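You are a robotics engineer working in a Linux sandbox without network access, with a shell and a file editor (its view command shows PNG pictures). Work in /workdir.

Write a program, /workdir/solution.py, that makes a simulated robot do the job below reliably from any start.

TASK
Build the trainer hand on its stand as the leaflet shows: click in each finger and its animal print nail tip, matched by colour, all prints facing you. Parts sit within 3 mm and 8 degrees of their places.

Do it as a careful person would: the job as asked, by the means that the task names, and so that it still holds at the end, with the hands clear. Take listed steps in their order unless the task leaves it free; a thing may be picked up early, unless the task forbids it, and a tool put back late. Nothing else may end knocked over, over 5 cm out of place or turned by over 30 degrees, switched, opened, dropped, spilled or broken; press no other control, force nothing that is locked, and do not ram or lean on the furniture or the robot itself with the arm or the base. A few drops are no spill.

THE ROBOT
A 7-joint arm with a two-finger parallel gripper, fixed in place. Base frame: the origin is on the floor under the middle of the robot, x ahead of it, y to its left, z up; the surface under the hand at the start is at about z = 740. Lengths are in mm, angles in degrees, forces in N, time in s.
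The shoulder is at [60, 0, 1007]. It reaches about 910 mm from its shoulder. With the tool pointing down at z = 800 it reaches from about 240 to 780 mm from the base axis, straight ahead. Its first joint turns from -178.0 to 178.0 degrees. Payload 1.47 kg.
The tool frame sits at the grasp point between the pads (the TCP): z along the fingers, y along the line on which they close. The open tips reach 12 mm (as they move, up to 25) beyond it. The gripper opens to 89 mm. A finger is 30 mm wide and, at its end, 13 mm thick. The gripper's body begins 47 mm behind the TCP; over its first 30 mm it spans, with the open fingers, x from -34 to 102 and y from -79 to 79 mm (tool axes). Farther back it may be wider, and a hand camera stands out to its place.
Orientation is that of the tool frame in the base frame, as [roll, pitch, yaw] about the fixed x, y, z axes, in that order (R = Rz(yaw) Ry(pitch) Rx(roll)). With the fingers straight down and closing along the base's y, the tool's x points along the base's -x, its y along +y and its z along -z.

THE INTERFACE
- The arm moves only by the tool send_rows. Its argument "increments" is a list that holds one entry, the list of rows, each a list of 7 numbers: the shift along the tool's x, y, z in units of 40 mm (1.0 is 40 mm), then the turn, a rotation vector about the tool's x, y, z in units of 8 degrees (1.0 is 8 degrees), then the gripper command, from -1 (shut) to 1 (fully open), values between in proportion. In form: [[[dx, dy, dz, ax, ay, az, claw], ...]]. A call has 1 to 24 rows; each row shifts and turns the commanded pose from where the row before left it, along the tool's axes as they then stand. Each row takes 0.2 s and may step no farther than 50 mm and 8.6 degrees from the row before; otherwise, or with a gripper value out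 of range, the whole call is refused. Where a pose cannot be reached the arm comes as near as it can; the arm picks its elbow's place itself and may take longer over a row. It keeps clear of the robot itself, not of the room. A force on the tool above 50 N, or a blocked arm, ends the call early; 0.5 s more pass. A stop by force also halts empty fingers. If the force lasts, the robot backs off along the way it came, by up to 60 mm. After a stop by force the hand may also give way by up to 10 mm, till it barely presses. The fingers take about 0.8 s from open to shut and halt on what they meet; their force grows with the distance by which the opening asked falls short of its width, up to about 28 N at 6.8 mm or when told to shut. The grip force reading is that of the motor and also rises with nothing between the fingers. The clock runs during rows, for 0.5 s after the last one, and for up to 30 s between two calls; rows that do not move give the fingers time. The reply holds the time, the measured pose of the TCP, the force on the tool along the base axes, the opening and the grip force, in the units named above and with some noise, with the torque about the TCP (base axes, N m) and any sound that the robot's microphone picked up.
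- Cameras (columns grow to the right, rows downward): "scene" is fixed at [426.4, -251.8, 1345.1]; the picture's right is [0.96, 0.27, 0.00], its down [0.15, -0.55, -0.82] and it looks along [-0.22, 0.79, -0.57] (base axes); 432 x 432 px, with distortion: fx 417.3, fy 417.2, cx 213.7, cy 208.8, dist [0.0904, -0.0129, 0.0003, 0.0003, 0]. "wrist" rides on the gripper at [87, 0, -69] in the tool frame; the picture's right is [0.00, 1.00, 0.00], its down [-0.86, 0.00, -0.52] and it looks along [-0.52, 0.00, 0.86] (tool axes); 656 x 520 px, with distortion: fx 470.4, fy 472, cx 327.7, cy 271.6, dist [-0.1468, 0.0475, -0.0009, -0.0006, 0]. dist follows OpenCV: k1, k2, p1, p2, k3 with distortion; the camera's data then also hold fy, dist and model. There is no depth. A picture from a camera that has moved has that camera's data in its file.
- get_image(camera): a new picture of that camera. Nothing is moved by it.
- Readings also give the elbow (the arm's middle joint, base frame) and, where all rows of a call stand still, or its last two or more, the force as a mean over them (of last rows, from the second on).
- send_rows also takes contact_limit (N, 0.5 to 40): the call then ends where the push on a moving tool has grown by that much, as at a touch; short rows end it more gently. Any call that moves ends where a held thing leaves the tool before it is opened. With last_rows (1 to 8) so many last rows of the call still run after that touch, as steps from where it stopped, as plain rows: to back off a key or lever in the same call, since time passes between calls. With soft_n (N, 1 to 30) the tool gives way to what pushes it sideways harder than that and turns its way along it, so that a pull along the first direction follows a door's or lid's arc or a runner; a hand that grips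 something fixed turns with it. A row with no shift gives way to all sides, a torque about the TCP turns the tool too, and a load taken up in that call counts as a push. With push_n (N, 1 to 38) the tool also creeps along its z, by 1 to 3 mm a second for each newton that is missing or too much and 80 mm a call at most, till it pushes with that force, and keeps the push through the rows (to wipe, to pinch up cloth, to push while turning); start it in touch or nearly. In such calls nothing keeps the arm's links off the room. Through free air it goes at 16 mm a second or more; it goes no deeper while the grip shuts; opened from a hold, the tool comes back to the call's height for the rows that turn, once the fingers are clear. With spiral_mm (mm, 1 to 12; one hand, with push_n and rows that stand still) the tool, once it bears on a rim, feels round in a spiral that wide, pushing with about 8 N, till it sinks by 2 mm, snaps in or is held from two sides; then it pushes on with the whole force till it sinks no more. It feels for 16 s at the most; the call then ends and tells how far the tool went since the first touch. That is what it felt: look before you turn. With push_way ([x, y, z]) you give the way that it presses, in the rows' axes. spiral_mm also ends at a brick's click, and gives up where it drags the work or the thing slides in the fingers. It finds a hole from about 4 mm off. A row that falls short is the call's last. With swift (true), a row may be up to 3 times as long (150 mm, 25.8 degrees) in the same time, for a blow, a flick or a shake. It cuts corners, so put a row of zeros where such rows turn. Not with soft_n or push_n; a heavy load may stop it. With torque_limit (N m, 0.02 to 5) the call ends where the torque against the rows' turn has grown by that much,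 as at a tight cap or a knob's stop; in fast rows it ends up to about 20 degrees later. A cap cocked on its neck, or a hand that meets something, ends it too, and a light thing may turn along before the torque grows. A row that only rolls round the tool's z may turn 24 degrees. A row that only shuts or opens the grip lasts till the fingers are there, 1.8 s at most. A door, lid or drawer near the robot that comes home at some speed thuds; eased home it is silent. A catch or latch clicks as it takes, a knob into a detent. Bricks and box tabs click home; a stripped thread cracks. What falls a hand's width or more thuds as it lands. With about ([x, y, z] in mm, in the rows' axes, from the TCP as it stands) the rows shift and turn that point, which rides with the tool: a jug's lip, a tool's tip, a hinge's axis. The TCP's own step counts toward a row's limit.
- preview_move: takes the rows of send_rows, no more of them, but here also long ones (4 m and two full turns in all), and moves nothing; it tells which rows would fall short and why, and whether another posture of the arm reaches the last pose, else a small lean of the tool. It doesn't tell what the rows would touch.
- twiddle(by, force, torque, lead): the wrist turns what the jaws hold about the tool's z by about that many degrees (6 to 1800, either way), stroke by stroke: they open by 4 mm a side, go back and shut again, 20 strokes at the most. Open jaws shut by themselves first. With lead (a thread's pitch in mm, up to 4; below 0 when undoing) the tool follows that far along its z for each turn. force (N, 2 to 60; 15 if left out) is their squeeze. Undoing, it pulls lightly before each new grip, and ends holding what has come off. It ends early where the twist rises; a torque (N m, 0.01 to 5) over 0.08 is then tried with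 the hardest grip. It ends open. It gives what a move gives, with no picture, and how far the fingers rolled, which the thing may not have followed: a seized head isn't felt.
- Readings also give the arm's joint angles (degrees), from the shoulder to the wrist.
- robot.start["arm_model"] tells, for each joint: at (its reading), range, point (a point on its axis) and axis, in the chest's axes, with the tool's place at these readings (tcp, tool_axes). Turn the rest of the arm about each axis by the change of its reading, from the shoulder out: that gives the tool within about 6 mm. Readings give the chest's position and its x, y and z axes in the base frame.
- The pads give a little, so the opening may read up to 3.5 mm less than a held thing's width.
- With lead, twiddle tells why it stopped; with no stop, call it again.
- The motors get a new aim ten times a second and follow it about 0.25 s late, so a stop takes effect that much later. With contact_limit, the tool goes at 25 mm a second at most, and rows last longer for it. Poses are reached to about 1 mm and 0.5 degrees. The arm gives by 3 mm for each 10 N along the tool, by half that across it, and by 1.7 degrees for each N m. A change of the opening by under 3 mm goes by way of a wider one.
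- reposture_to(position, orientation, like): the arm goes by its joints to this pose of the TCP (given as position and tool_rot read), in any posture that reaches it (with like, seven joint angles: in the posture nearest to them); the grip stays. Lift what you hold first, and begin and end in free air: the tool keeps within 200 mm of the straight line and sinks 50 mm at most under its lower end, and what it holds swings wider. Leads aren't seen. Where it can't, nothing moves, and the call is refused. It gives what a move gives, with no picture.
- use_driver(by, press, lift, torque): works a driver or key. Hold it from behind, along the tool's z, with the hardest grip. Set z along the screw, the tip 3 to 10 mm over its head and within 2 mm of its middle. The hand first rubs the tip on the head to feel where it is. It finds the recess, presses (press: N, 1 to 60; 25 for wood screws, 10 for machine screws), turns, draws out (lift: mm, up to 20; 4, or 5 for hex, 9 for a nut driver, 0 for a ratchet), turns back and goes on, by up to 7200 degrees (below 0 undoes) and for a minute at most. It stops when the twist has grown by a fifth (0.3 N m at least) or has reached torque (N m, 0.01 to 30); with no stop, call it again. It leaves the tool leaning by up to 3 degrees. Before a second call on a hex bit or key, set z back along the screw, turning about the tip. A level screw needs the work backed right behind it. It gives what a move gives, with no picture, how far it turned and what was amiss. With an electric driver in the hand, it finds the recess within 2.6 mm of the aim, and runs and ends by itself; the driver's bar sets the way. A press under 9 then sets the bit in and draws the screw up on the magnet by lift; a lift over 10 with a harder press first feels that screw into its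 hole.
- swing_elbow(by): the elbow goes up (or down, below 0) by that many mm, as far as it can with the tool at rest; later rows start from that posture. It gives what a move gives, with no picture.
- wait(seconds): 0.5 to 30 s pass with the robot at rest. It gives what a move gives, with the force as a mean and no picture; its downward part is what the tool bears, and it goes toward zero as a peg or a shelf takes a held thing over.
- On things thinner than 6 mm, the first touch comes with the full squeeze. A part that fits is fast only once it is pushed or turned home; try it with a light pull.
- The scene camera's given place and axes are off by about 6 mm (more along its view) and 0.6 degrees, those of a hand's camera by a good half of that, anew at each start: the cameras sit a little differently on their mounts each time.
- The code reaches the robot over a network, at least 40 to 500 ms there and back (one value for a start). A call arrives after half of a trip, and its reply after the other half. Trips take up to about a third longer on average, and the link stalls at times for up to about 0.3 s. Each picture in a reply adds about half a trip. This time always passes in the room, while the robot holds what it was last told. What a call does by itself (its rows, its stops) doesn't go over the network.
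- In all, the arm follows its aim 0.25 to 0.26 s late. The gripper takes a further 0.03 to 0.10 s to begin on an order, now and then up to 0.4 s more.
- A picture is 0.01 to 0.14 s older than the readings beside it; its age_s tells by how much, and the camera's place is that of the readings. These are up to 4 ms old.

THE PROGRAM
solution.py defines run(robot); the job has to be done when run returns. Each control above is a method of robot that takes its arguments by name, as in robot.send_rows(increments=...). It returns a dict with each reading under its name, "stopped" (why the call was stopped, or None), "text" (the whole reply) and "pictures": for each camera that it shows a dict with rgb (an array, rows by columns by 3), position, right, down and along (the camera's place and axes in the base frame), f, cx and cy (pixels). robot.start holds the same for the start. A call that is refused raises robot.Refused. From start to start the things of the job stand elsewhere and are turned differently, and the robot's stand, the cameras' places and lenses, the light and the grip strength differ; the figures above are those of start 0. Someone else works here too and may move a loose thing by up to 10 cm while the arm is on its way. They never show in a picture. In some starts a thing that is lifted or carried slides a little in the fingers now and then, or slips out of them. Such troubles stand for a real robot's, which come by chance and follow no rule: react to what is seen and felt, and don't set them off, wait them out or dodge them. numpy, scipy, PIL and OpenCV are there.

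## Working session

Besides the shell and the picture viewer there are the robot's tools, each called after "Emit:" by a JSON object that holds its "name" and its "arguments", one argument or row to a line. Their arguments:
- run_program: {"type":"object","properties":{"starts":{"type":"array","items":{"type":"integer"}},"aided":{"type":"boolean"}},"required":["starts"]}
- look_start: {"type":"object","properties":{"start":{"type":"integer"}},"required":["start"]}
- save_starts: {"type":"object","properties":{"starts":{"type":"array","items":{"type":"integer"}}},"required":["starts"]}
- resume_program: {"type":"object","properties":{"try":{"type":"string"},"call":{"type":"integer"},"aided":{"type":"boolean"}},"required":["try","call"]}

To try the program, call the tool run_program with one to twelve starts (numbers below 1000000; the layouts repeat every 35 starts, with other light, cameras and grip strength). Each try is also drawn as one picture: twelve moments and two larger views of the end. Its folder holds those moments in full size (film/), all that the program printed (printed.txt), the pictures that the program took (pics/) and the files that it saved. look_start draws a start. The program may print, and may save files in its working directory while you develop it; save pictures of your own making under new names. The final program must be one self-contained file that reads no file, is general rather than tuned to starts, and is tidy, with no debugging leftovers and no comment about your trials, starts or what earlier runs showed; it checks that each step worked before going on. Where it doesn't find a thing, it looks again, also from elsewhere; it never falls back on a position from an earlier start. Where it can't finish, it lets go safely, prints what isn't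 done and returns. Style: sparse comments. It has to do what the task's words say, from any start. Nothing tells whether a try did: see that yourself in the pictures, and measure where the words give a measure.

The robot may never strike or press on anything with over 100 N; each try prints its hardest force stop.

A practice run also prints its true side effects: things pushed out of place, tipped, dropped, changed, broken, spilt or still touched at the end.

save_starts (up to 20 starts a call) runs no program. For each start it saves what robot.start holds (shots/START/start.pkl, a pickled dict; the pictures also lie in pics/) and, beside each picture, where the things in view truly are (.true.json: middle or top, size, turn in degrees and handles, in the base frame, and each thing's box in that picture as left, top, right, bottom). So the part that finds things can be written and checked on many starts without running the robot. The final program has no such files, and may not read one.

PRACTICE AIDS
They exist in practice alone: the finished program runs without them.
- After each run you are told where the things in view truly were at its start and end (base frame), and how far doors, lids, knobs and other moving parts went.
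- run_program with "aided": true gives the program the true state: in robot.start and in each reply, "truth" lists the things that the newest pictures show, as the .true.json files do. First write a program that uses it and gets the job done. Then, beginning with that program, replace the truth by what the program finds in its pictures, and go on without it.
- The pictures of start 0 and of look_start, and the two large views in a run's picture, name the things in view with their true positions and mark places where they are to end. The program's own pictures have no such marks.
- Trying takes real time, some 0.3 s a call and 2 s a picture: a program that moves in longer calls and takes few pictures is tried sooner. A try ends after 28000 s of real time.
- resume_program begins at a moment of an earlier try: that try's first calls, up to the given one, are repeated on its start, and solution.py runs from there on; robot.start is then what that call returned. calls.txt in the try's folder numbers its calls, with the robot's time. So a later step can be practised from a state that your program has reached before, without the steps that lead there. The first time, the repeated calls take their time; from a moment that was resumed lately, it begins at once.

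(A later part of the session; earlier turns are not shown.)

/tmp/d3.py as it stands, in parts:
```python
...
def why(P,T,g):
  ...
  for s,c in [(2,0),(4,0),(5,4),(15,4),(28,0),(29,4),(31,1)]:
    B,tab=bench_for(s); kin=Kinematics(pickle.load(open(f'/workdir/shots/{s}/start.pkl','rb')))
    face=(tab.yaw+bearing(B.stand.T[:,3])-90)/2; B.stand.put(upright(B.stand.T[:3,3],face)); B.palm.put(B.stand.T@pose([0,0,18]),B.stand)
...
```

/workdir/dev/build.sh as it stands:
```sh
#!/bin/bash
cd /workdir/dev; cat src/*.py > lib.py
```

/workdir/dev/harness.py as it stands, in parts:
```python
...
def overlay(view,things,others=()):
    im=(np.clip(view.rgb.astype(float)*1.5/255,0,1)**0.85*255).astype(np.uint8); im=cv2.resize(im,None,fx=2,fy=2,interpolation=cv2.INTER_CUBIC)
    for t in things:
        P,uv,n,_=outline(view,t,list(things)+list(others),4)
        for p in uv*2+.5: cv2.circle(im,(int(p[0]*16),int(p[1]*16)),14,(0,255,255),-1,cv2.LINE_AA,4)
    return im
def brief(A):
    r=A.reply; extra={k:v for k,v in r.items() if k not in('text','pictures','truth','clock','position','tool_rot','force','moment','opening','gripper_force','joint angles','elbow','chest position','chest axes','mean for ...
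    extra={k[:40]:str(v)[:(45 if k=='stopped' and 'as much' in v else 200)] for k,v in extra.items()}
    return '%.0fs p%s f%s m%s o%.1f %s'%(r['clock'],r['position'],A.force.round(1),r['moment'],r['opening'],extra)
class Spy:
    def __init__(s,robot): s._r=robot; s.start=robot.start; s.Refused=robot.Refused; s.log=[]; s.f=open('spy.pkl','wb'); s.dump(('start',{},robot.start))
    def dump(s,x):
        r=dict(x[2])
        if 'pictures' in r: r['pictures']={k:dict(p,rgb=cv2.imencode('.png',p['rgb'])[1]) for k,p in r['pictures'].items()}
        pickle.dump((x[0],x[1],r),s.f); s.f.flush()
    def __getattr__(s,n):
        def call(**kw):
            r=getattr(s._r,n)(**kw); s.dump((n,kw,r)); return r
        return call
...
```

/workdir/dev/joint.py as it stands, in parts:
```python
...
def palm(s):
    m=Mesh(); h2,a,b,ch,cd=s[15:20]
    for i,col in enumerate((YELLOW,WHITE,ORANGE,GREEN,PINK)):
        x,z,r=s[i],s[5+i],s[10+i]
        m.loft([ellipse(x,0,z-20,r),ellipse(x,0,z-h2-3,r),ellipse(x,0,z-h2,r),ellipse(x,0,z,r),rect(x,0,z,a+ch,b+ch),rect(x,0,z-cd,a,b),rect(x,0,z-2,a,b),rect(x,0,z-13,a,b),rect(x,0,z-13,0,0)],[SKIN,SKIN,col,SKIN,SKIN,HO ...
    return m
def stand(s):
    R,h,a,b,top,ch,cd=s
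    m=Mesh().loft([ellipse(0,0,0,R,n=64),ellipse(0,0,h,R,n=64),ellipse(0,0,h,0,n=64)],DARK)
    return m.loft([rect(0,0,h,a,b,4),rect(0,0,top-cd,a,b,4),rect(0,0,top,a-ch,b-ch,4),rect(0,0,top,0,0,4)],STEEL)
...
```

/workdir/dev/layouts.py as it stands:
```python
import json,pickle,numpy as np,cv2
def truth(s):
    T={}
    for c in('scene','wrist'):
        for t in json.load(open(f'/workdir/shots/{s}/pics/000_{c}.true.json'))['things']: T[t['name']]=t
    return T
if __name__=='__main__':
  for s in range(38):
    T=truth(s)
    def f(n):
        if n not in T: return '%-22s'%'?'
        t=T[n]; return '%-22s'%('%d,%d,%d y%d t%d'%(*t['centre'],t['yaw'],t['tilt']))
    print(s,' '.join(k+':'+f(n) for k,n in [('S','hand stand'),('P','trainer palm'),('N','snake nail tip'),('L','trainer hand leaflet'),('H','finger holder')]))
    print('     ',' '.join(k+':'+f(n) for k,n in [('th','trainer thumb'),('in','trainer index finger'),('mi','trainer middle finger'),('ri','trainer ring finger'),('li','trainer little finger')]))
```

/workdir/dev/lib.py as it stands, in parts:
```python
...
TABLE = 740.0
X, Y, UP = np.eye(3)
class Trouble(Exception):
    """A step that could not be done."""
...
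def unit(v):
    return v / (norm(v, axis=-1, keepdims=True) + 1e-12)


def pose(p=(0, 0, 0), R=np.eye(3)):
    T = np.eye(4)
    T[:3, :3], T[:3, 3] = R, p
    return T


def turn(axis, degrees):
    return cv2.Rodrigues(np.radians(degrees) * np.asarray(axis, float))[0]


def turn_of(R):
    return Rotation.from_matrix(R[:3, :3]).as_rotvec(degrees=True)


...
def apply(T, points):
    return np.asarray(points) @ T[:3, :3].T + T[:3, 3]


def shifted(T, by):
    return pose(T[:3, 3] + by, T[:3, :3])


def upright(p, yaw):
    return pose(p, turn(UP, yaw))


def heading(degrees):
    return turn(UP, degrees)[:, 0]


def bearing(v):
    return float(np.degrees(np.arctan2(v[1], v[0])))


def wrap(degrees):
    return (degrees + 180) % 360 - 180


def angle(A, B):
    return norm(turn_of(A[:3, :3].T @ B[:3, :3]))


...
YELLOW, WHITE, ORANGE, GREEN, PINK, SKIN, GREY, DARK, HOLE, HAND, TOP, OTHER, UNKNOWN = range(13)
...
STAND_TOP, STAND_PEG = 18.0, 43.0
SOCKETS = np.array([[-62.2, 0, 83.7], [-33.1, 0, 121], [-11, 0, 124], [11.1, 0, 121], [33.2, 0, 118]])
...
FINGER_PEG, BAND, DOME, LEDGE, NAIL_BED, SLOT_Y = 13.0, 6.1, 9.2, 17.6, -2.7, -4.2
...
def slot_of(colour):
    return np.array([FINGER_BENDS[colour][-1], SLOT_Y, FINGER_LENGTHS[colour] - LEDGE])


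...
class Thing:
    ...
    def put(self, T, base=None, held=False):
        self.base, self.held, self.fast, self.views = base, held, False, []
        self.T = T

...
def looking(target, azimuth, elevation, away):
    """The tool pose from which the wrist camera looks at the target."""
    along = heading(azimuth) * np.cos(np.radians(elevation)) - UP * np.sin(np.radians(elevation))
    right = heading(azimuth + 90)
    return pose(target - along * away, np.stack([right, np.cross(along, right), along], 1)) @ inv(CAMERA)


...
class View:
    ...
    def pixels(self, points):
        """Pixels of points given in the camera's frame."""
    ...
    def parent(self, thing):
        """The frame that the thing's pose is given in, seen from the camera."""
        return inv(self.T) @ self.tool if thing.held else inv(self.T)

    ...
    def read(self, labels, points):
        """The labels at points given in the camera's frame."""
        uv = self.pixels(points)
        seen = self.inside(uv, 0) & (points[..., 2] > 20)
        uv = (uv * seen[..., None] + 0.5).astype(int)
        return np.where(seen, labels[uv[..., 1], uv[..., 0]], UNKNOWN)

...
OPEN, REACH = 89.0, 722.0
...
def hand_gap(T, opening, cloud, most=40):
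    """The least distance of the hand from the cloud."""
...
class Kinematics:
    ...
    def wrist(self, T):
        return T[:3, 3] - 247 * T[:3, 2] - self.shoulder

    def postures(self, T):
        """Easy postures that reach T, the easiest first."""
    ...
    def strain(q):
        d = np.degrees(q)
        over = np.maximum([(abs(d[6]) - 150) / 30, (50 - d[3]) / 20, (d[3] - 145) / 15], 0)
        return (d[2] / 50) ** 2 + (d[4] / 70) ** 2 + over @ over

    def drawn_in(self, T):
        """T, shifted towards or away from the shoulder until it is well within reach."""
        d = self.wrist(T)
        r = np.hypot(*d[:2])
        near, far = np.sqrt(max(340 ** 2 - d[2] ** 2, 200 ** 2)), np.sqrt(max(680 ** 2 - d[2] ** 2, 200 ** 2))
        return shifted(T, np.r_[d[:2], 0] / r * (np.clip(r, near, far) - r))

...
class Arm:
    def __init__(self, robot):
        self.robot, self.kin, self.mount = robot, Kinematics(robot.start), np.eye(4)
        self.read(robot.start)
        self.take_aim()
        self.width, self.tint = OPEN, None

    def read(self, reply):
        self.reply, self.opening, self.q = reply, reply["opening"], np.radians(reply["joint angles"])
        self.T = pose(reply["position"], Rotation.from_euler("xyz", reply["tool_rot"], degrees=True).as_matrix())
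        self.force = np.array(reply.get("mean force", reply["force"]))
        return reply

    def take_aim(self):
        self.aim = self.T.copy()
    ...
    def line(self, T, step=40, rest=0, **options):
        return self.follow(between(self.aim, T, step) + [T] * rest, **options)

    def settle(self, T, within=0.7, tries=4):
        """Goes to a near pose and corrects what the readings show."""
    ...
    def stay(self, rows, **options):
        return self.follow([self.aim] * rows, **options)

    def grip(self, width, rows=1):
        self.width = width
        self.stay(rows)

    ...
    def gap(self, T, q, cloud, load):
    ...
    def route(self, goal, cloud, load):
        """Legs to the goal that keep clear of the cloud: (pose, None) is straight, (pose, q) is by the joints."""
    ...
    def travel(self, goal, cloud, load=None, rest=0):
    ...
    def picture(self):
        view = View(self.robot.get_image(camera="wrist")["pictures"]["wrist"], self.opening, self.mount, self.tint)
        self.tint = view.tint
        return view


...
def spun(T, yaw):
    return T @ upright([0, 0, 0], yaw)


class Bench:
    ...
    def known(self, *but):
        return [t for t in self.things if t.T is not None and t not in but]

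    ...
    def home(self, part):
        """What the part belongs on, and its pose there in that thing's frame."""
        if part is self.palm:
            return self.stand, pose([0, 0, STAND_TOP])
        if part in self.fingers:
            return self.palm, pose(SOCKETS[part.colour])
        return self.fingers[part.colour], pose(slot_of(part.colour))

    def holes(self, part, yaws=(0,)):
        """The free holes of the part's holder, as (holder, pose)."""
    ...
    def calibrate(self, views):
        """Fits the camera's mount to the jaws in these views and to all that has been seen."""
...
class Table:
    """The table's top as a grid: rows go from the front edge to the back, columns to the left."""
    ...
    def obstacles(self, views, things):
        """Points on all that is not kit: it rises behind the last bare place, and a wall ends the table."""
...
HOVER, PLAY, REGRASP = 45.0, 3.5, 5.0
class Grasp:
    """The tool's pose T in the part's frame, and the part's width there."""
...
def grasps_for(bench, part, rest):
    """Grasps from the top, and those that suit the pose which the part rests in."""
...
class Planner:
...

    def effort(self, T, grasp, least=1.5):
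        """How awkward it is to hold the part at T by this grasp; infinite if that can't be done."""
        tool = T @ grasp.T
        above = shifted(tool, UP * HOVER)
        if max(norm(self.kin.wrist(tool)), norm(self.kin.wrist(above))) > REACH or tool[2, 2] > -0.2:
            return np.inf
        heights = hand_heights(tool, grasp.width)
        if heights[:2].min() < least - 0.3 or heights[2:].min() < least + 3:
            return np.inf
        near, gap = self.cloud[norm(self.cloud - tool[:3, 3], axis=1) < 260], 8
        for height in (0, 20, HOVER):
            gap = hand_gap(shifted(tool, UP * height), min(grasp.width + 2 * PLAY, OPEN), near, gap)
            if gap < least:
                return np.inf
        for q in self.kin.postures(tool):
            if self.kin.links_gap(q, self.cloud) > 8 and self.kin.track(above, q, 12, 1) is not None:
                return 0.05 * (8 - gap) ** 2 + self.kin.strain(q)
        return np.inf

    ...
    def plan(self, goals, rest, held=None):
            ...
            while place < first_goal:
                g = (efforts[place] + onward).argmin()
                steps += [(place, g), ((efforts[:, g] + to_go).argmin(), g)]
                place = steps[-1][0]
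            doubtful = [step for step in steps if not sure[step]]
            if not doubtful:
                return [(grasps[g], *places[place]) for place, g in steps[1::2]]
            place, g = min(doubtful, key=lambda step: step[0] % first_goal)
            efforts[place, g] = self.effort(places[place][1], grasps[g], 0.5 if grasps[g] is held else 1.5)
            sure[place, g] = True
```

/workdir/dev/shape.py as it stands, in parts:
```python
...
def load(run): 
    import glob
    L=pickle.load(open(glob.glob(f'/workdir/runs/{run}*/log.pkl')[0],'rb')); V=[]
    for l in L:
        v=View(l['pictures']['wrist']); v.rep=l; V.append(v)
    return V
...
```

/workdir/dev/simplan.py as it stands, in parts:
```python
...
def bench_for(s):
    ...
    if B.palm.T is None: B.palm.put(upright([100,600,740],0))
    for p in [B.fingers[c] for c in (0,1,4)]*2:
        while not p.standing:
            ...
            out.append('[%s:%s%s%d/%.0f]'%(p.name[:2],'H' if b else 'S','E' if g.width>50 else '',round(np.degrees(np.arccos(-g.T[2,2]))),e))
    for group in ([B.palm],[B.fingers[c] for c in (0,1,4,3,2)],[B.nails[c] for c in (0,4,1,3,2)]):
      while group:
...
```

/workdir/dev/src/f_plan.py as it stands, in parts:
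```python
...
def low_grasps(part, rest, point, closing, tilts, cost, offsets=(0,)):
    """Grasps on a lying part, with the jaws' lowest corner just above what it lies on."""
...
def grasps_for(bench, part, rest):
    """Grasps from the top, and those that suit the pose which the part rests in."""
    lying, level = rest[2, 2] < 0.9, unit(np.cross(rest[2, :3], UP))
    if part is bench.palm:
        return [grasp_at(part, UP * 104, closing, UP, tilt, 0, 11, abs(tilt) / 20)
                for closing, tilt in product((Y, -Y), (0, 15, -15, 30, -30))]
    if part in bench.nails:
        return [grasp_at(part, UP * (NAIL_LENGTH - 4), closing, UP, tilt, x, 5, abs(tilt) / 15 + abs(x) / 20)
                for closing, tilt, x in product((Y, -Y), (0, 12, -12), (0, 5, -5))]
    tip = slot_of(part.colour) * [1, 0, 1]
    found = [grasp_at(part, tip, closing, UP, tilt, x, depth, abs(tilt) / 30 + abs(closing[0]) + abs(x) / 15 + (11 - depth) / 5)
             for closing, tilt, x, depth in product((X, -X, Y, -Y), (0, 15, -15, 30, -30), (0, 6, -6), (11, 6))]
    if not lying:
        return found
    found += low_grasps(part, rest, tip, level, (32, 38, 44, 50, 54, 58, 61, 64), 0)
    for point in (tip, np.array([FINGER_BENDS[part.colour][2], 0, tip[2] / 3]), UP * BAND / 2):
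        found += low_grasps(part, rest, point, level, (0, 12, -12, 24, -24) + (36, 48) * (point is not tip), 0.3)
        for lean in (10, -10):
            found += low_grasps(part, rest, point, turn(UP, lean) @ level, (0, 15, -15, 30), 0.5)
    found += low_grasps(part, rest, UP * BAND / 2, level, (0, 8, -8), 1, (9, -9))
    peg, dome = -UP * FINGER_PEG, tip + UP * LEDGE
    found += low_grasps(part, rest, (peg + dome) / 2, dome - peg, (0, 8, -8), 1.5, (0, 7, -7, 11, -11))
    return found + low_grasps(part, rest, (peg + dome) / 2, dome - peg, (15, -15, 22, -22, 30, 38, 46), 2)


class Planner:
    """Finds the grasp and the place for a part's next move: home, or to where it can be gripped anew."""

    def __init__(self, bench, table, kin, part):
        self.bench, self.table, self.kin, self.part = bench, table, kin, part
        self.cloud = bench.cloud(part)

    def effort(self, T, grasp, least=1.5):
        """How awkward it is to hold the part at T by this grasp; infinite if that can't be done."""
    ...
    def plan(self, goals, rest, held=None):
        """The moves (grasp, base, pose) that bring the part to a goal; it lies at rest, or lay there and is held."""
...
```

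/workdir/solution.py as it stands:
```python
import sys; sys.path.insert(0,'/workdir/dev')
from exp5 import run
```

View /tmp/m.png

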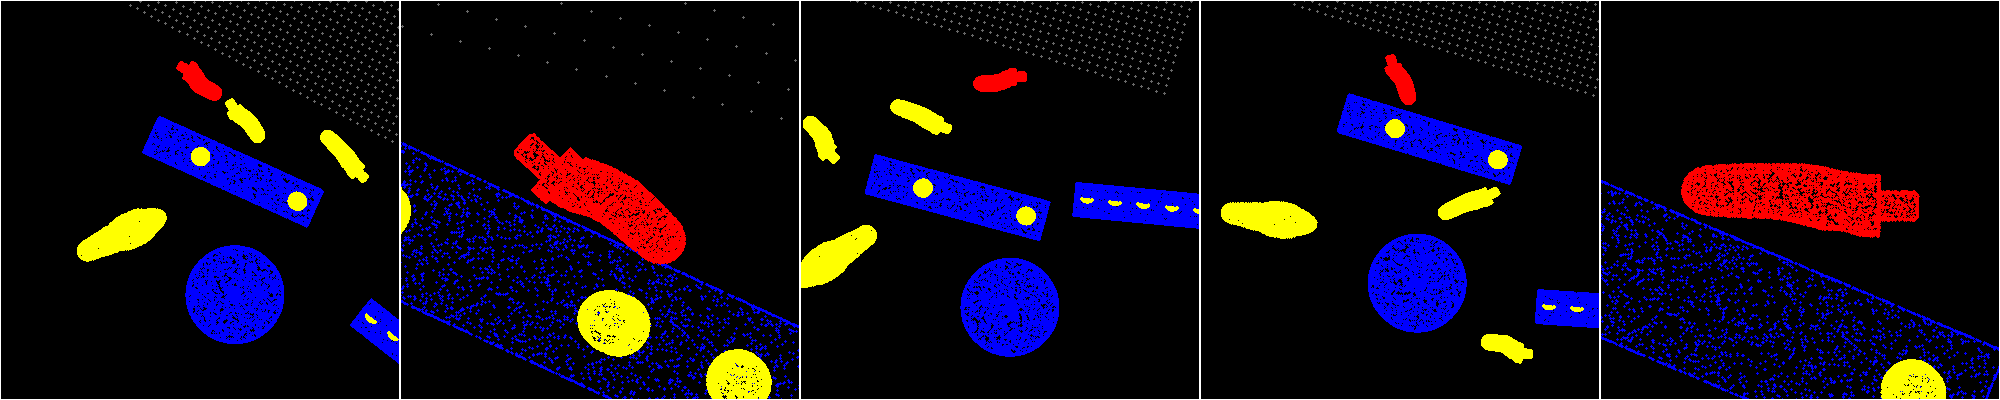

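```bash
cd /workdir/dev; python3 - <<'E'
def sub(fn,a,b):
    s=open(fn).read(); assert s.count(a)==1,(fn,a); open(fn,'w').write(s.replace(a,b))
f='src/f_plan.py'
s=open(f).read(); i=s.index("    found += low_grasps(part, rest, UP * BAND / 2"); j=s.index('class Planner')
s=s[:i]+'''    for z in (BAND / 2, -7):
        found += low_grasps(part, rest, UP * z, level, (0, 10, -10), 1, (10, -10))
    dome = tip + UP * LEDGE
    span = dome + UP * FINGER_PEG
    span -= up * (span @ up)
    found += low_grasps(part, rest, dome - span / 2, span, (15, -15, 22, -22, 30, 38, 46), 2)
    for skew, offsets in ((0, (0, 6, -6, 10, -10)), (10, (0, 3, -3, 6, -6)), (-10, (0, 3, -3, 6, -6))):
        found += low_grasps(part, rest, dome - span / 2, turn(up, skew) @ span, (0, 8, -8), 2 + abs(skew) / 10, offsets)
    return found


'''+s[j:]
open(f,'w').write(s)
sub(f,"    lying, level = rest[2, 2] < 0.9, unit(np.cross(rest[2, :3], UP))","    up = rest[2, :3]\n    lying, level = up[2] < 0.9, unit(np.cross(up, UP))")
f='simplan.py'
s=open(f).read(); i=s.index("    for p in [B.fingers[c] for c in (0,1,4)]*2"); j=s.index('    for group in (')
s=s[:i]+'''    def stuck():
        saved=[(t,t.T,t.base) for t in [B.palm]+B.fingers]; B.palm.put(upright(B.stand.T[:3,3]+UP*18,face)); left=[B.fingers[c] for c in (0,1,4,3,2)]
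        while left:
            p=next((p for p in left if Planner(B,tab,kin,p).plan([(B.palm,B.palm.T@pose(SOCKETS[p.colour]))],p.T)),None)
            if p is None: break
            p.put(B.palm.T@pose(SOCKETS[p.colour]),B.palm); left.remove(p)
        for t,T,b in saved: t.put(T,b)
        return left
    for _ in range(6):
        for p in stuck():
            P=Planner(B,tab,kin,p); moves=P.plan(B.holes(p,(0,180)),p.T)
            if not moves: continue
            g,b,T=moves[0]; e=g.cost+P.effort(p.T,g)+P.effort(T,g); p.put(T,b)
            out.append('[%s:%s%s%d/%.0f]'%(p.name[:2],'H' if b else 'S','E' if g.width>50 else '',round(np.degrees(np.arccos(-g.T[2,2]))),e)); break
        else: break
'''+s[j:]
open(f,'w').write(s)
E
./build.sh; (/tmp/py simplan.py 4 5 15 > /tmp/o1.txt 2>&1 & /tmp/py simplan.py 29 31 28 > /tmp/o2.txt 2>&1; wait); cat /tmp/o1.txt /tmp/o2.txt
```

```text
4 in:S105/0 H32/1 .15/1  li:S73/1 H33/0 .15/1  ri:.0/0  mi:.0/0  FAIL:th 11s
5 th:S97/0 .39/2  in:.0/0  ri:.0/0  mi:.0/0  FAIL:li ze:.12/3  8s
15 [li:SE98/2] in:S130/1 H30/1 .0/0  li:.31/0  ri:.0/0  mi:.0/0  th:S130/1 H34/1 .15/1  30s
29 [li:S78/5] in:S93/0 H29/2 .15/1  li:S93/0 .29/0  ri:.0/0  mi:.15/1  th:S97/0 H53/1 .30/1  25s
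31 th:.42/3  in:SE92/5 .48/0  li:.59/1  ri:.0/0  mi:.0/0  le:.12/4  ch:.12/3  ze:.0/2  sn:.12/4  ti:.12/3  7s
28 [th:S127/5] [th:H33/1] th:.0/0  in:S93/0 .32/0  li:S93/0 .29/0  ri:.0/0  mi:.0/0  34s
```

```bash
cd /workdir/dev; cat > /tmp/d4.py <<'E'
sys_path=__import__('sys').path.append('/tmp')
from d3 import *
for s,c in [(4,0),(5,4)]:
    B,tab=bench_for(s); kin=Kinematics(pickle.load(open(f'/workdir/shots/{s}/start.pkl','rb')))
    for k in (1,2,3) if s==5 else (1,4): B.fingers[k].put(None)
    p=B.fingers[c]; P=Planner(B,tab,kin,p); G=grasps_for(B,p,p.T)
    print(apply(p.T,p.mesh.V)[:,2].min(),apply(p.T,slot_of(c)*[1,0,1]+UP*LEDGE),p.T[2])
    print([(round(g.width),round(np.degrees(np.arccos(-(p.T@g.T)[2,2]))),round(g.cost,1),round(norm(kin.wrist(p.T@g.T))),why(P,p.T,g)[-6:],round(hand_gap(p.T@g.T,g.width+7,B.finger_holder.cloud),1)) for g in G[120:] if g.width>50 and norm(kin.wrist(p.T@g.T))<735 and hand_gap(p.T@g.T,g.width+7,B.finger_holder.cloud)>0])
E
/tmp/py /tmp/d4.py | sed 's/np.float64//g'
```

```text
738.8580424320328 [322.3  745.29 746.02] [  0.08   0.99  -0.1  751.83]
[(65, 30, 2.0, 715, 'f box7', (28.2)), (65, 38, 2.0, 693, 'f box6', (23.0)), (65, 46, 2.0, 676, 'f box4', (15.5))]
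738.8542766778753 [423.08 544.73 748.3 ] [ -0.05   1.     0.   748.67]
[(65, 0, 3.6, 678, 'h box0', (1.1)), (65, 8, (4.0), 711, 'h box0', (1.1)), (65, 0, 3.6, 678, 'h box1', (1.1)), (65, 8, (4.0), 711, 'h box1', (1.1))]
```

```bash
cd /workdir/dev; python3 - <<'E'
def sub(fn,a,b):
    s=open(fn).read(); assert s.count(a)==1,(fn,a); open(fn,'w').write(s.replace(a,b))
f='src/f_plan.py'
sub(f,"def effort(self, T, grasp, least=1.5):","def effort(self, T, grasp, least=0.9):")
sub(f,"if heights[:2].min() < least - 0.3 or heights[2:].min() < least + 3:","if heights[:2].min() < least or heights[2:].min() < least + 3.5:")
sub(f,"return 0.05 * (8 - gap) ** 2 + self.kin.strain(q)","return 0.05 * (8 - gap) ** 2 + 4 * max(2 - gap, 0) + self.kin.strain(q)")
sub(f,"0.5 if grasps[g] is held else 1.5)","0.1 if grasps[g] is held else 0.9)")
f='src/d_arm.py'
sub(f,"        self.read(robot.start)\n","        self.heard = \"\"\n        self.read(robot.start)\n")
sub(f,'''        return reply

    def take_aim''','''        self.heard += reply.get("heard") or ""
        return reply

    def take_aim''')
E
cat > src/g_job.py <<'E'
# ---------------------------------------------------------------- the job

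SURVEY = [(610, 80, 100), (610, 55, 100), (610, 30, 100), (470, 40, 90), (470, 70, 90)]
PEG_PLAY = 6.0
TRIES = 14


class Job:
    def __init__(self, robot):
        self.arm, self.bench, self.table = Arm(robot), Bench(), None
        self.load = self.grasp = self.rest = None
        self.surveys = 0

    # ------------------------------------------------------------ looking

    def go(self, goal, rest=2):
        done = self.arm.travel(goal, self.bench.cloud(), self.load, rest)
        self.check_load()
        if not done:
            raise Trouble("the arm did not get there")

    def look_at(self, point, azimuth=None, away=220, elevation=72):
        """A picture of the point, from the first of several places that the arm gets to."""
        azimuth = bearing(self.arm.kin.shoulder - point) if azimuth is None else azimuth
        for farther, steeper, aside in product((0, 70, 150), (0, 20, 40), (0, 35, -35)):
            goal = looking(point, azimuth + aside, elevation + steeper, away + farther)
            cloud, ends = self.bench.cloud(), self.arm.kin.postures(goal)
            if ends and self.arm.gap(goal, ends[0], cloud, self.load) > 25 and self.arm.route(goal, cloud, self.load):
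                self.go(goal)
                return self.arm.picture()
        raise Trouble("there is no place to look from")

    def survey(self):
        """Looks over the whole table, each time from other places, and finds what is not known."""
        arm, bench = self.arm, self.bench
        aside, self.surveys = (0, 9, -9)[self.surveys % 3], self.surveys + 1
        if self.table is None:
            arm.line(arm.kin.drawn_in(shifted(arm.aim, UP * (TABLE + 360 - arm.aim[2, 3]))))
        arm.width = arm.width if self.load else OPEN
        views = []
        for r, azimuth, elevation in SURVEY:
            point = heading(azimuth + aside) * r + [arm.kin.shoulder[0], 0, TABLE]
            if arm.travel(looking(point, azimuth + aside + 180, elevation, 450), bench.cloud(), self.load, 2):
                views.append(arm.picture())
            self.check_load()
        if len(views) < 3:
            raise Trouble("the table could not be looked over")
        first = self.table is None
        if first:
            bench.calibrate(views)
        self.table = Table(views)
        for thing in bench.things[:9]:
            if thing.T is not None and not (thing.held or thing.fast) and bench.inspect(thing, views) < 0.4:
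                thing.put(None)
        for thing in bench.things[:9]:
            if thing.T is None and not thing.fast:
                bench.locate(thing, views, self.table.spots)
            if first and thing is bench.finger_holder:
                bench.calibrate(views)
        if not bench.known():
            raise Trouble("no part of the kit is in sight")
        bench.room = self.table.obstacles(views, [t for t in bench.known() if not t.held])
        if bench.stand.T is not None and bench.palm.base is None:
            view = self.look_at(apply(bench.stand.T, UP * STAND_PEG))
            self.confirm(bench.stand, view, True)
            bench.stand.views += [view]
        if first:
            bench.calibrate(views)
        lost = [nail for nail in bench.nails if nail.T is None and not nail.fast]
        if lost and bench.tip_holder.T is not None:
            holder = bench.tip_holder
            view = self.look_at(apply(holder.T, UP * 35), bearing(-holder.T[:, 1]), 280, 65)
            self.confirm(holder, view)
            for nail in lost:
                bench.locate(nail, [view], self.table.spots[:0])

    def confirm(self, thing, view, variants=False):
        """Refits the thing to the view; True if it was where it was thought to be."""
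        before, middle = thing.T, thing.middle
        if self.bench.inspect(thing, [view], variants) < (0.3 if thing.main != SKIN or thing.held else 0.4):
            if not thing.held:
                thing.put(None)
            raise Trouble(f"the {thing.name} is not where it was")
        return norm(thing.middle - middle) < 3 and angle(before, thing.T) < 8

    # ------------------------------------------------------------ handling

    def check_load(self):
        if self.load and self.arm.opening < 0.4 * self.grasp.width:
            part, self.load = self.load, None
            part.put(None)
            raise Trouble(f"the {part.name} slipped out")

    def widest(self, part, tool, width):
        """The widest opening round the part that still has room."""
        cloud = self.bench.cloud(part)
        for play in (10, 7, 5):
            if min(hand_gap(shifted(tool, UP * z), width + 2 * play, cloud) for z in (0, 20, HOVER)) > 4:
                break
        else:
            play = PLAY
        return min(width + 2 * play, OPEN)

    def take(self, part, grasp):
        """Grips the part, if a close look shows it as planned."""
        arm, bench = self.arm, self.bench
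        arm.width = opening = self.widest(part, part.T @ grasp.T, grasp.width)
        self.go(shifted(part.T @ grasp.T, UP * HOVER))
        before = part.T
        if not self.confirm(part, arm.picture(), True):
            return False
        tool = pose(apply(part.T, grasp.T[:3, 3]), part.T[:3, :3] @ grasp.T[:3, :3])
        if not part.standing:
            lead = bearing(part.T[:, 2]) - bearing(before[:, 2])
            tool = pose(tool[:3, 3], turn(UP, lead) @ (before @ grasp.T)[:3, :3])
            tool[2, 3] = (before @ grasp.T)[2, 3]
        arm.settle(shifted(tool, UP * 30))
        if not arm.line(shifted(tool, UP), 5, contact_limit=3):
            raise Trouble(f"the jaws met something on their way to the {part.name}")
        arm.settle(tool)
        arm.grip(0, 2)
        if not 0.7 * grasp.width - 1 < arm.opening < grasp.width + 4:
            arm.grip(opening)
            raise Trouble(f"the jaws missed the {part.name}")
        self.load, self.rest, self.grasp = part, part.T, Grasp(inv(part.T) @ arm.T, grasp.width)
        part.put(inv(self.grasp.T), held=True)
        return True

    def let_go(self, base):
        """Opens the jaws and draws them off upwards."""
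        arm, part = self.arm, self.load
        part.put(arm.T @ part.T, base)
        self.load = None
        arm.grip(self.widest(part, arm.T, self.grasp.width))
        arm.line(shifted(arm.aim, UP * HOVER), 10, 2)
        return arm.picture()

    def pick(self, part, grasp):
        if self.take(part, grasp):
            self.arm.line(shifted(self.arm.aim, UP * HOVER), 10)
            self.check_load()

    def press(self, force, rows=4, **options):
        self.arm.stay(rows, push_n=force, push_way=(-self.arm.aim[2, :3]).tolist(), **options)

    def place(self, base, T):
        """Sets the held part down at T, or into the seat that the base has there."""
        arm, bench, part = self.arm, self.bench, self.load
        depth = 0 if base is None else STAND_PEG - STAND_TOP if part is bench.palm else -part.mesh.V[:, 2].min()
        clicks = base is bench.home(part)[0] and part is not bench.palm
        seat = inv(base.T) @ T if base else T

        def tool(height):
            return shifted(base.T @ seat if base else seat, UP * height) @ inv(part.T)

        def height():
            return arm.T[2, 3] - tool(0)[2, 3]

        self.go(tool(depth + 20))
        view = arm.picture()
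        steady = self.confirm(part, view)
        self.grasp.T = inv(part.T)
        if not ((base is None or self.confirm(base, view)) and steady):
            return
        arm.settle(tool(depth + 3), 0.5)
        arm.heard = ""
        arm.line(tool(-2), 3, contact_limit=3)
        self.check_load()
        if base and (height() > 2.5 or clicks) and "snap" not in arm.heard:
            self.press(8, 8, spiral_mm=3)
            if clicks and "snap" not in arm.heard and height() < 3:
                self.press(14)
            self.press(1)
        snapped = "snap" in arm.heard
        if height() > 2.5 and not snapped:
            raise Trouble(f"the {part.name} did not go in")
        view = self.let_go(base)
        if base:
            part.T = base.T @ seat
        part.fast = snapped and clicks
        self.confirm(part, view)

    def back_off(self):
        arm = self.arm
        arm.take_aim()
        if arm.T[2, 3] < TABLE + 300:
            arm.line(shifted(arm.aim, UP * 30), 10)
            arm.line(arm.kin.drawn_in(shifted(arm.aim, UP * 30)), 20)

    # ------------------------------------------------------------ the steps

    def front(self):
        """The yaw at which the prints face the robot across the table's edge."""
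        return self.table.yaw + wrap(bearing(self.bench.stand.T[:, 3]) - 90 - self.table.yaw) / 2

    def moves(self, part, goals=None):
        bench = self.bench
        base, seat = bench.home(part)
        if part is bench.palm and abs(wrap(bearing(base.T[:, 0]) - self.front())) > 90:
            base.T = spun(base.T, 180)
        planner = Planner(bench, self.table, self.arm.kin, part)
        goals = goals or [(base, base.T @ seat)]
        return planner.plan(goals, self.rest, self.grasp) if part.held else planner.plan(goals, part.T)

    def step(self, part, moves):
        grasp, base, T = moves[0]
        if part.held:
            self.place(base, T)
        else:
            self.pick(part, grasp)

    def in_place(self, part):
        return part.fast or (part is self.bench.palm and part.base is self.bench.stand)

    def face_front(self):
        """Turns the stand by the palm, which then goes back to the middle of its play on the peg."""
        arm, bench, stand, palm = self.arm, self.bench, self.bench.stand, self.bench.palm
        by = wrap(self.front() - bearing(stand.T[:, 0]))
        planner = Planner(bench, self.table, arm.kin, palm)

        def effort(grasp):
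            outward = (spun(palm.T, by / 2) @ grasp.T)[:2, 0] @ unit(palm.T[:2, 3])
            return grasp.cost - 5 * outward + max(planner.effort(spun(palm.T, k * by), grasp) for k in (0, 0.5, 1))

        grasp = min(grasps_for(bench, palm, palm.T), key=effort)
        if effort(grasp) == np.inf:
            raise Trouble("there is no room to turn the stand")
        if not self.take(palm, grasp):
            return
        axis, start, over = pose(stand.T[:3, 3]), arm.aim, by + np.sign(by) * PEG_PLAY
        ahead = wrap(bearing(self.rest[:, 0]) - bearing(stand.T[:, 0]))
        for yaws in (np.linspace(0, over - ahead, int(abs(over) / 5) + 2), np.linspace(over, by, 4) - ahead):
            if not arm.follow([spun(axis, yaw) @ inv(axis) @ start for yaw in np.r_[yaws, yaws[-1]]]):
                break
        stand.T = spun(stand.T, bearing((arm.T @ palm.T)[:, 0]) - bearing(stand.T[:, 0]))
        self.confirm(palm, self.let_go(stand))

    def advance(self, parts):
        """Does the next thing towards fitting one of the parts."""
        bench = self.bench
        ready = [p for p in ([self.load] if self.load else parts) if p.T is not None and bench.home(p)[0].T is not None]
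        for part in ready:
            moves = self.moves(part)
            if moves:
                return self.step(part, moves)
        self.survey()

    def build(self):
        bench = self.bench
        fingers = [bench.fingers[c] for c in (YELLOW, WHITE, PINK, GREEN, ORANGE)]
        nails = [bench.nails[c] for c in (YELLOW, PINK, WHITE, GREEN, ORANGE)]
        setbacks = 0
        for _ in range(200):
            try:
                if not self.in_place(bench.palm):
                    self.advance([bench.palm])
                elif abs(wrap(self.front() - bearing(bench.stand.T[:, 0]))) > 12:
                    self.face_front()
                elif not all(part.fast for part in fingers):
                    self.advance([part for part in fingers if not part.fast])
                elif not all(part.fast for part in nails):
                    self.advance([part for part in nails if not part.fast])
                else:
                    break
            except Trouble as trouble:
                print("Setback:", trouble)
                setbacks += 1
                self.back_off()
            if setbacks > 12 or self.surveys > 8:
                break
        self.back_off()


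def run(robot):
    Job(robot).build()
E
cat > devrun.py <<'E'
from harness import *
import lib,os,traceback
OUT=None
def log(*a): print(*a,file=OUT,flush=True)
def fm(x,d=1): return '['+' '.join('%.*f'%(d,v) for v in x)+']'
def instrument():
    n=[0]
    oi=Bench.inspect
    def inspect(s,t,views,variants=False):
        T0=t.T; m0=t.middle; r=oi(s,t,views,variants)
        if len(views)==1:
            n[0]+=1
            try:
                im=overlay(views[0],[t],s.known()); c=np.clip(views[0].pixels(apply(views[0].parent(t),t.middle))*2,[300,300],[1012,740]).astype(int)
                cv2.imwrite('o%03d.jpg'%n[0],im[c[1]-300:c[1]+300,c[0]-300:c[0]+300][::-1,::-1,::-1])
            except Exception as e: log('overlay',e)
        log('   see#%d %s %.2f d%s r%s'%(n[0],t.name,r,fm(t.middle-m0),fm(turn_of(inv(T0)@t.T))),'held' if t.held else '')
        return r
    Bench.inspect=inspect
    ol=Bench.locate
    def locate(s,t,*a,**k):
        r=ol(s,t,*a,**k); log('   locate',t.name,r and (fm(t.middle,0),round(bearing(t.T[:,0])),fm(t.T[2,:3],2),t.base and t.base.name)); return r
    Bench.locate=locate
    om=Job.moves
    def moves(s,p,*a,**k):
        t0=time.time(); r=om(s,p,*a,**k)
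        if not p.held or not r or time.time()-t0>4: log(' plan',p.name,[('%s t%d w%.0f c%.1f'%(b.name if b else 'table',np.degrees(np.arccos(-g.T[2,2])),g.width,g.cost)) for g,b,T in r],'%.1fs'%(time.time()-t0))
        return r
    Job.moves=moves
    def wrapm(name):
        o=getattr(Job,name)
        def f(s,*a,**k):
            log('%s %s @%.0fs call %d'%(name.upper(),' '.join(x.name for x in (s.load,)+a if isinstance(x,Thing)),s.arm.reply['clock'],s.arm.robot.n))
            try: return o(s,*a,**k)
            except Trouble as e: log('  !! TROUBLE',e,brief(s.arm)); raise
            finally:
                if name=='survey' and s.table is not None: pickle.dump(({t.name:(t.T,t.base and t.base.name) for t in s.bench.things},s.table,s.bench.room,s.arm.mount),open('bench%d.pkl'%s.surveys,'wb'))
        setattr(Job,name,f)
    for name in('survey','take','place','face_front'): wrapm(name)
    of=Arm.follow
    def follow(s,path,**o):
        r=of(s,path,**o)
        if o or not r or (len(path)<=3 and s.width==0 and all(T is path[0] for T in path) and s.reply['gripper_force']>5 and getattr(s,'_w',1)!=0):
            log('     ',{k:v for k,v in o.items() if k!='push_way'},'dz%.1f'%(s.T[2,3]-path[-1][2,3]),brief(s))
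        s._w=s.width
        return r
    Arm.follow=follow
def run(robot):
    global OUT
    OUT=open('out.txt','w'); robot=Spy(robot); instrument(); t0=time.time()
    try: lib.run(robot)
    except Exception: log(traceback.format_exc()); print(traceback.format_exc()[-600:])
    log('END real %.0fs cpu %.0fs'%(time.time()-t0,time.process_time()))
E
python3 - <<'E'
s=open('/workdir/dev/harness.py').read()
s=s.replace("s.log=[];","s.n=0;").replace("r=getattr(s._r,n)(**kw); s.dump","s.n+=1; r=getattr(s._r,n)(**kw); s.dump")
open('/workdir/dev/harness.py','w').write(s)
E
./build.sh; printf "import sys\nsys.path.insert(0,'/workdir/dev')\nfrom devrun import run\n" > /workdir/solution.py; /tmp/py -c "import devrun"
```

```text
(no output)
```

Emit:
{"name": "run_program", "arguments": {
  "starts": [14,0,8]
}}

```text
start 14: the program ran to its end; ended at 155 s after 86 calls; force stops 0; side effects: none; picture: runs/015_start14/film.png
truly, at the start (base frame, mm): hand stand middle [330.0, 402.0, 761.0], turned -53.0 degrees; trainer palm middle [190.0, 564.0, 802.0], turned 114.0 degrees; trainer thumb middle [283.0, 593.0, 750.0], turned -69.0 degrees; leopard nail tip middle [512.0, 219.0, 771.0], turned -57.0 degrees; trainer index finger middle [487.0, 536.0, 785.0], turned -51.0 degrees; zebra nail tip middle [455.0, 308.0, 771.0], turned -57.0 degrees; trainer middle finger middle [432.0, 603.0, 789.0], turned -51.0 degrees; tiger nail tip middle [531.0, 190.0, 771.0], turned -57.0 degrees; trainer ring finger middle [516.0, 500.0, 786.0], turned -51.0 degrees; snake nail tip middle [493.0, 249.0, 771.0], turned -57.0 degrees; trainer little finger middle [340.0, 548.0, 749.0], turned -81.0 degrees; cheetah nail tip middle [474.0, 279.0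, 771.0], turned -57.0 degrees; finger holder middle [460.0, 568.0, 750.0], turned -51.0 degrees; tip holder middle [494.0, 249.0, 750.0], turned -57.0 degrees
truly, at the end (base frame, mm): hand stand middle [330.0, 402.0, 761.0], turned -53.0 degrees; trainer palm middle [320.0, 414.0, 820.0], turned -50.0 degrees; trainer thumb middle [288.0, 453.0, 861.0], turned -52.0 degrees; leopard nail tip middle [512.0, 219.0, 771.0], turned -57.0 degrees; trainer index finger middle [307.0, 429.0, 905.0], turned -51.0 degrees; zebra nail tip middle [455.0, 308.0, 771.0], turned -57.0 degrees; trainer middle finger middle [432.0, 603.0, 789.0], turned -51.0 degrees; tiger nail tip middle [531.0, 190.0, 771.0], turned -57.0 degrees; trainer ring finger middle [516.0, 500.0, 786.0], turned -51.0 degrees; snake nail tip middle [493.0, 249.0, 771.0], turned -57.0 degrees; trainer little finger middle [340.0, 548.0, 749.0], turned -81.0 degrees; cheetah nail tip middle [474.0, 279.0, 771.0], turned -57.0 degrees; finger holder middle [460.0, 568.0, 750.0], turned -51.0 degrees; tip holder middle [494.0, 249.0, 750.0], turned -57.0 degrees
Setback: the arm did not get there
Setback: the arm did not get there
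Setback: the arm did not get there
Setback: the arm did not get there
Setback: the arm did not get there
Setback: the arm did not get there
Setback: the arm did not get there
Setback: the arm did not get there
Setback: the arm did not get there
Setback: the arm did not get there
Setback: the arm did not get there
Setback: the arm did not get there
Setback: the arm did not get there

start 0: the program ran to its end; ended at 665 s after 426 calls; force stops 0; side effects: ph snake is still touched; picture: runs/015_start0/film.png
truly, at the start (base frame, mm): hand stand middle [167.0, 460.0, 761.0], turned 116.0 degrees; trainer palm middle [74.0, 641.0, 802.0], turned 92.0 degrees; trainer thumb middle [270.0, 367.0, 750.0], turned 159.0 degrees; leopard nail tip middle [373.0, 235.0, 771.0], turned -69.0 degrees; trainer index finger middle [423.0, 571.0, 750.0], turned -68.0 degrees; zebra nail tip middle [334.0, 333.0, 771.0], turned -69.0 degrees; trainer middle finger middle [257.0, 645.0, 789.0], turned -45.0 degrees; tiger nail tip middle [385.0, 202.0, 771.0], turned -69.0 degrees; trainer ring finger middle [351.0, 551.0, 786.0], turned -45.0 degrees; snake nail tip middle [360.0, 268.0, 771.0], turned -69.0 degrees; trainer little finger middle [242.0, 559.0, 749.0], turned -121.0 degrees; cheetah nail tip middle [347.0, 300.0, 771.0], turned -69.0 degrees; finger holder middle [288.0, 614.0, 750.0], turned -45.0 degrees; tip holder middle [360.0, 268.0, 750.0], turned -69.0 degrees
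truly, at the end (base frame, mm): hand stand middle [167.0, 460.0, 761.0], turned 145.0 degrees; trainer palm middle [155.0, 469.0, 820.0], turned -36.0 degrees; trainer thumb middle [113.0, 499.0, 861.0], turned -33.0 degrees; leopard nail tip middle [106.0, 498.0, 886.0], turned -31.0 degrees; trainer index finger middle [138.0, 481.0, 905.0], turned -41.0 degrees; zebra nail tip middle [134.0, 479.0, 937.0], turned -36.0 degrees; trainer middle finger middle [157.0, 467.0, 912.0], turned -36.0 degrees; tiger nail tip middle [383.0, 201.0, 771.0], turned -68.0 degrees; trainer ring finger middle [176.0, 453.0, 906.0], turned -36.0 degrees; snake nail tip middle [175.0, 449.0, 1029.0], turned -34.0 degrees; trainer little finger middle [197.0, 439.0, 895.0], turned -32.0 degrees; cheetah nail tip middle [197.0, 433.0, 920.0], turned -33.0 degrees; finger holder middle [288.0, 614.0, 750.0], turned -45.0 degrees; tip holder middle [357.0, 266.0, 750.0], turned -68.0 degrees
Setback: the palm is not where it was
Setback: the palm is not where it was
Setback: the palm is not where it was
Setback: the palm is not where it was
Setback: the middle finger slipped out
Setback: the leopard nail tip is not where it was
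Setback: the leopard nail tip is not where it was
Setback: the snake nail tip is not where it was
Setback: the snake nail tip is not where it was
Setback: the snake nail tip is not where it was
Setback: the snake nail tip is not where it was
Setback: the snake nail tip is not where it was
Setback: the snake nail tip is not where it was

start 8: the program ran to its end; ended at 449 s after 174 calls; force stops 0; side effects: ph palm is still touched; picture: runs/015_start8/film.png
truly, at the start (base frame, mm): hand stand middle [295.0, 373.0, 761.0], turned -46.0 degrees; trainer palm middle [229.0, 489.0, 802.0], turned 46.0 degrees; trainer thumb middle [145.0, 376.0, 750.0], turned 156.0 degrees; leopard nail tip middle [518.0, 302.0, 771.0], turned -62.0 degrees; trainer index finger middle [344.0, 466.0, 750.0], turned 61.0 degrees; zebra nail tip middle [468.0, 395.0, 771.0], turned -62.0 degrees; trainer middle finger middle [328.0, 574.0, 789.0], turned -45.0 degrees; tiger nail tip middle [535.0, 271.0, 771.0], turned -62.0 degrees; trainer ring finger middle [422.0, 480.0, 786.0], turned -45.0 degrees; snake nail tip middle [501.0, 333.0, 771.0], turned -62.0 degrees; trainer little finger middle [444.0, 559.0, 749.0], turned -87.0 degrees; cheetah nail tip middle [484.0, 364.0, 771.0], turned -62.0 degrees; tip holder middle [501.0, 333.0, 750.0], turned -62.0 degrees; purple stacking jar middle [649.0, 98.0, 756.0], turned 135.0 degrees
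truly, at the end (base frame, mm): hand stand middle [295.0, 373.0, 761.0], turned -47.0 degrees; trainer palm middle [298.0, 381.0, 964.0], turned -98.0 degrees; trainer thumb middle [145.0, 376.0, 750.0], turned 156.0 degrees; leopard nail tip middle [518.0, 302.0, 771.0], turned -62.0 degrees; trainer index finger middle [344.0, 466.0, 750.0], turned 61.0 degrees; zebra nail tip middle [468.0, 395.0, 771.0], turned -62.0 degrees; trainer middle finger middle [328.0, 574.0, 789.0], turned -45.0 degrees; tiger nail tip middle [535.0, 271.0, 771.0], turned -62.0 degrees; trainer ring finger middle [422.0, 480.0, 786.0], turned -45.0 degrees; snake nail tip middle [501.0, 333.0, 771.0], turned -62.0 degrees; trainer little finger middle [444.0, 559.0, 749.0], turned -87.0 degrees; cheetah nail tip middle [484.0, 364.0, 771.0], turned -62.0 degrees; finger holder middle [359.0, 543.0, 750.0], turned -45.0 degrees; tip holder middle [501.0, 333.0, 750.0], turned -62.0 degrees
Setback: the palm did not go in
Setback: the palm did not go in
Setback: the palm did not go in
Setback: the palm did not go in
Setback: the palm did not go in
Setback: the palm did not go in
Setback: the palm did not go in
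Setback: the palm did not go in
Setback: the palm did not go in
Setback: the palm did not go in
Setback: the palm did not go in
Setback: the palm did not go in
Setback: the palm did not go in
```

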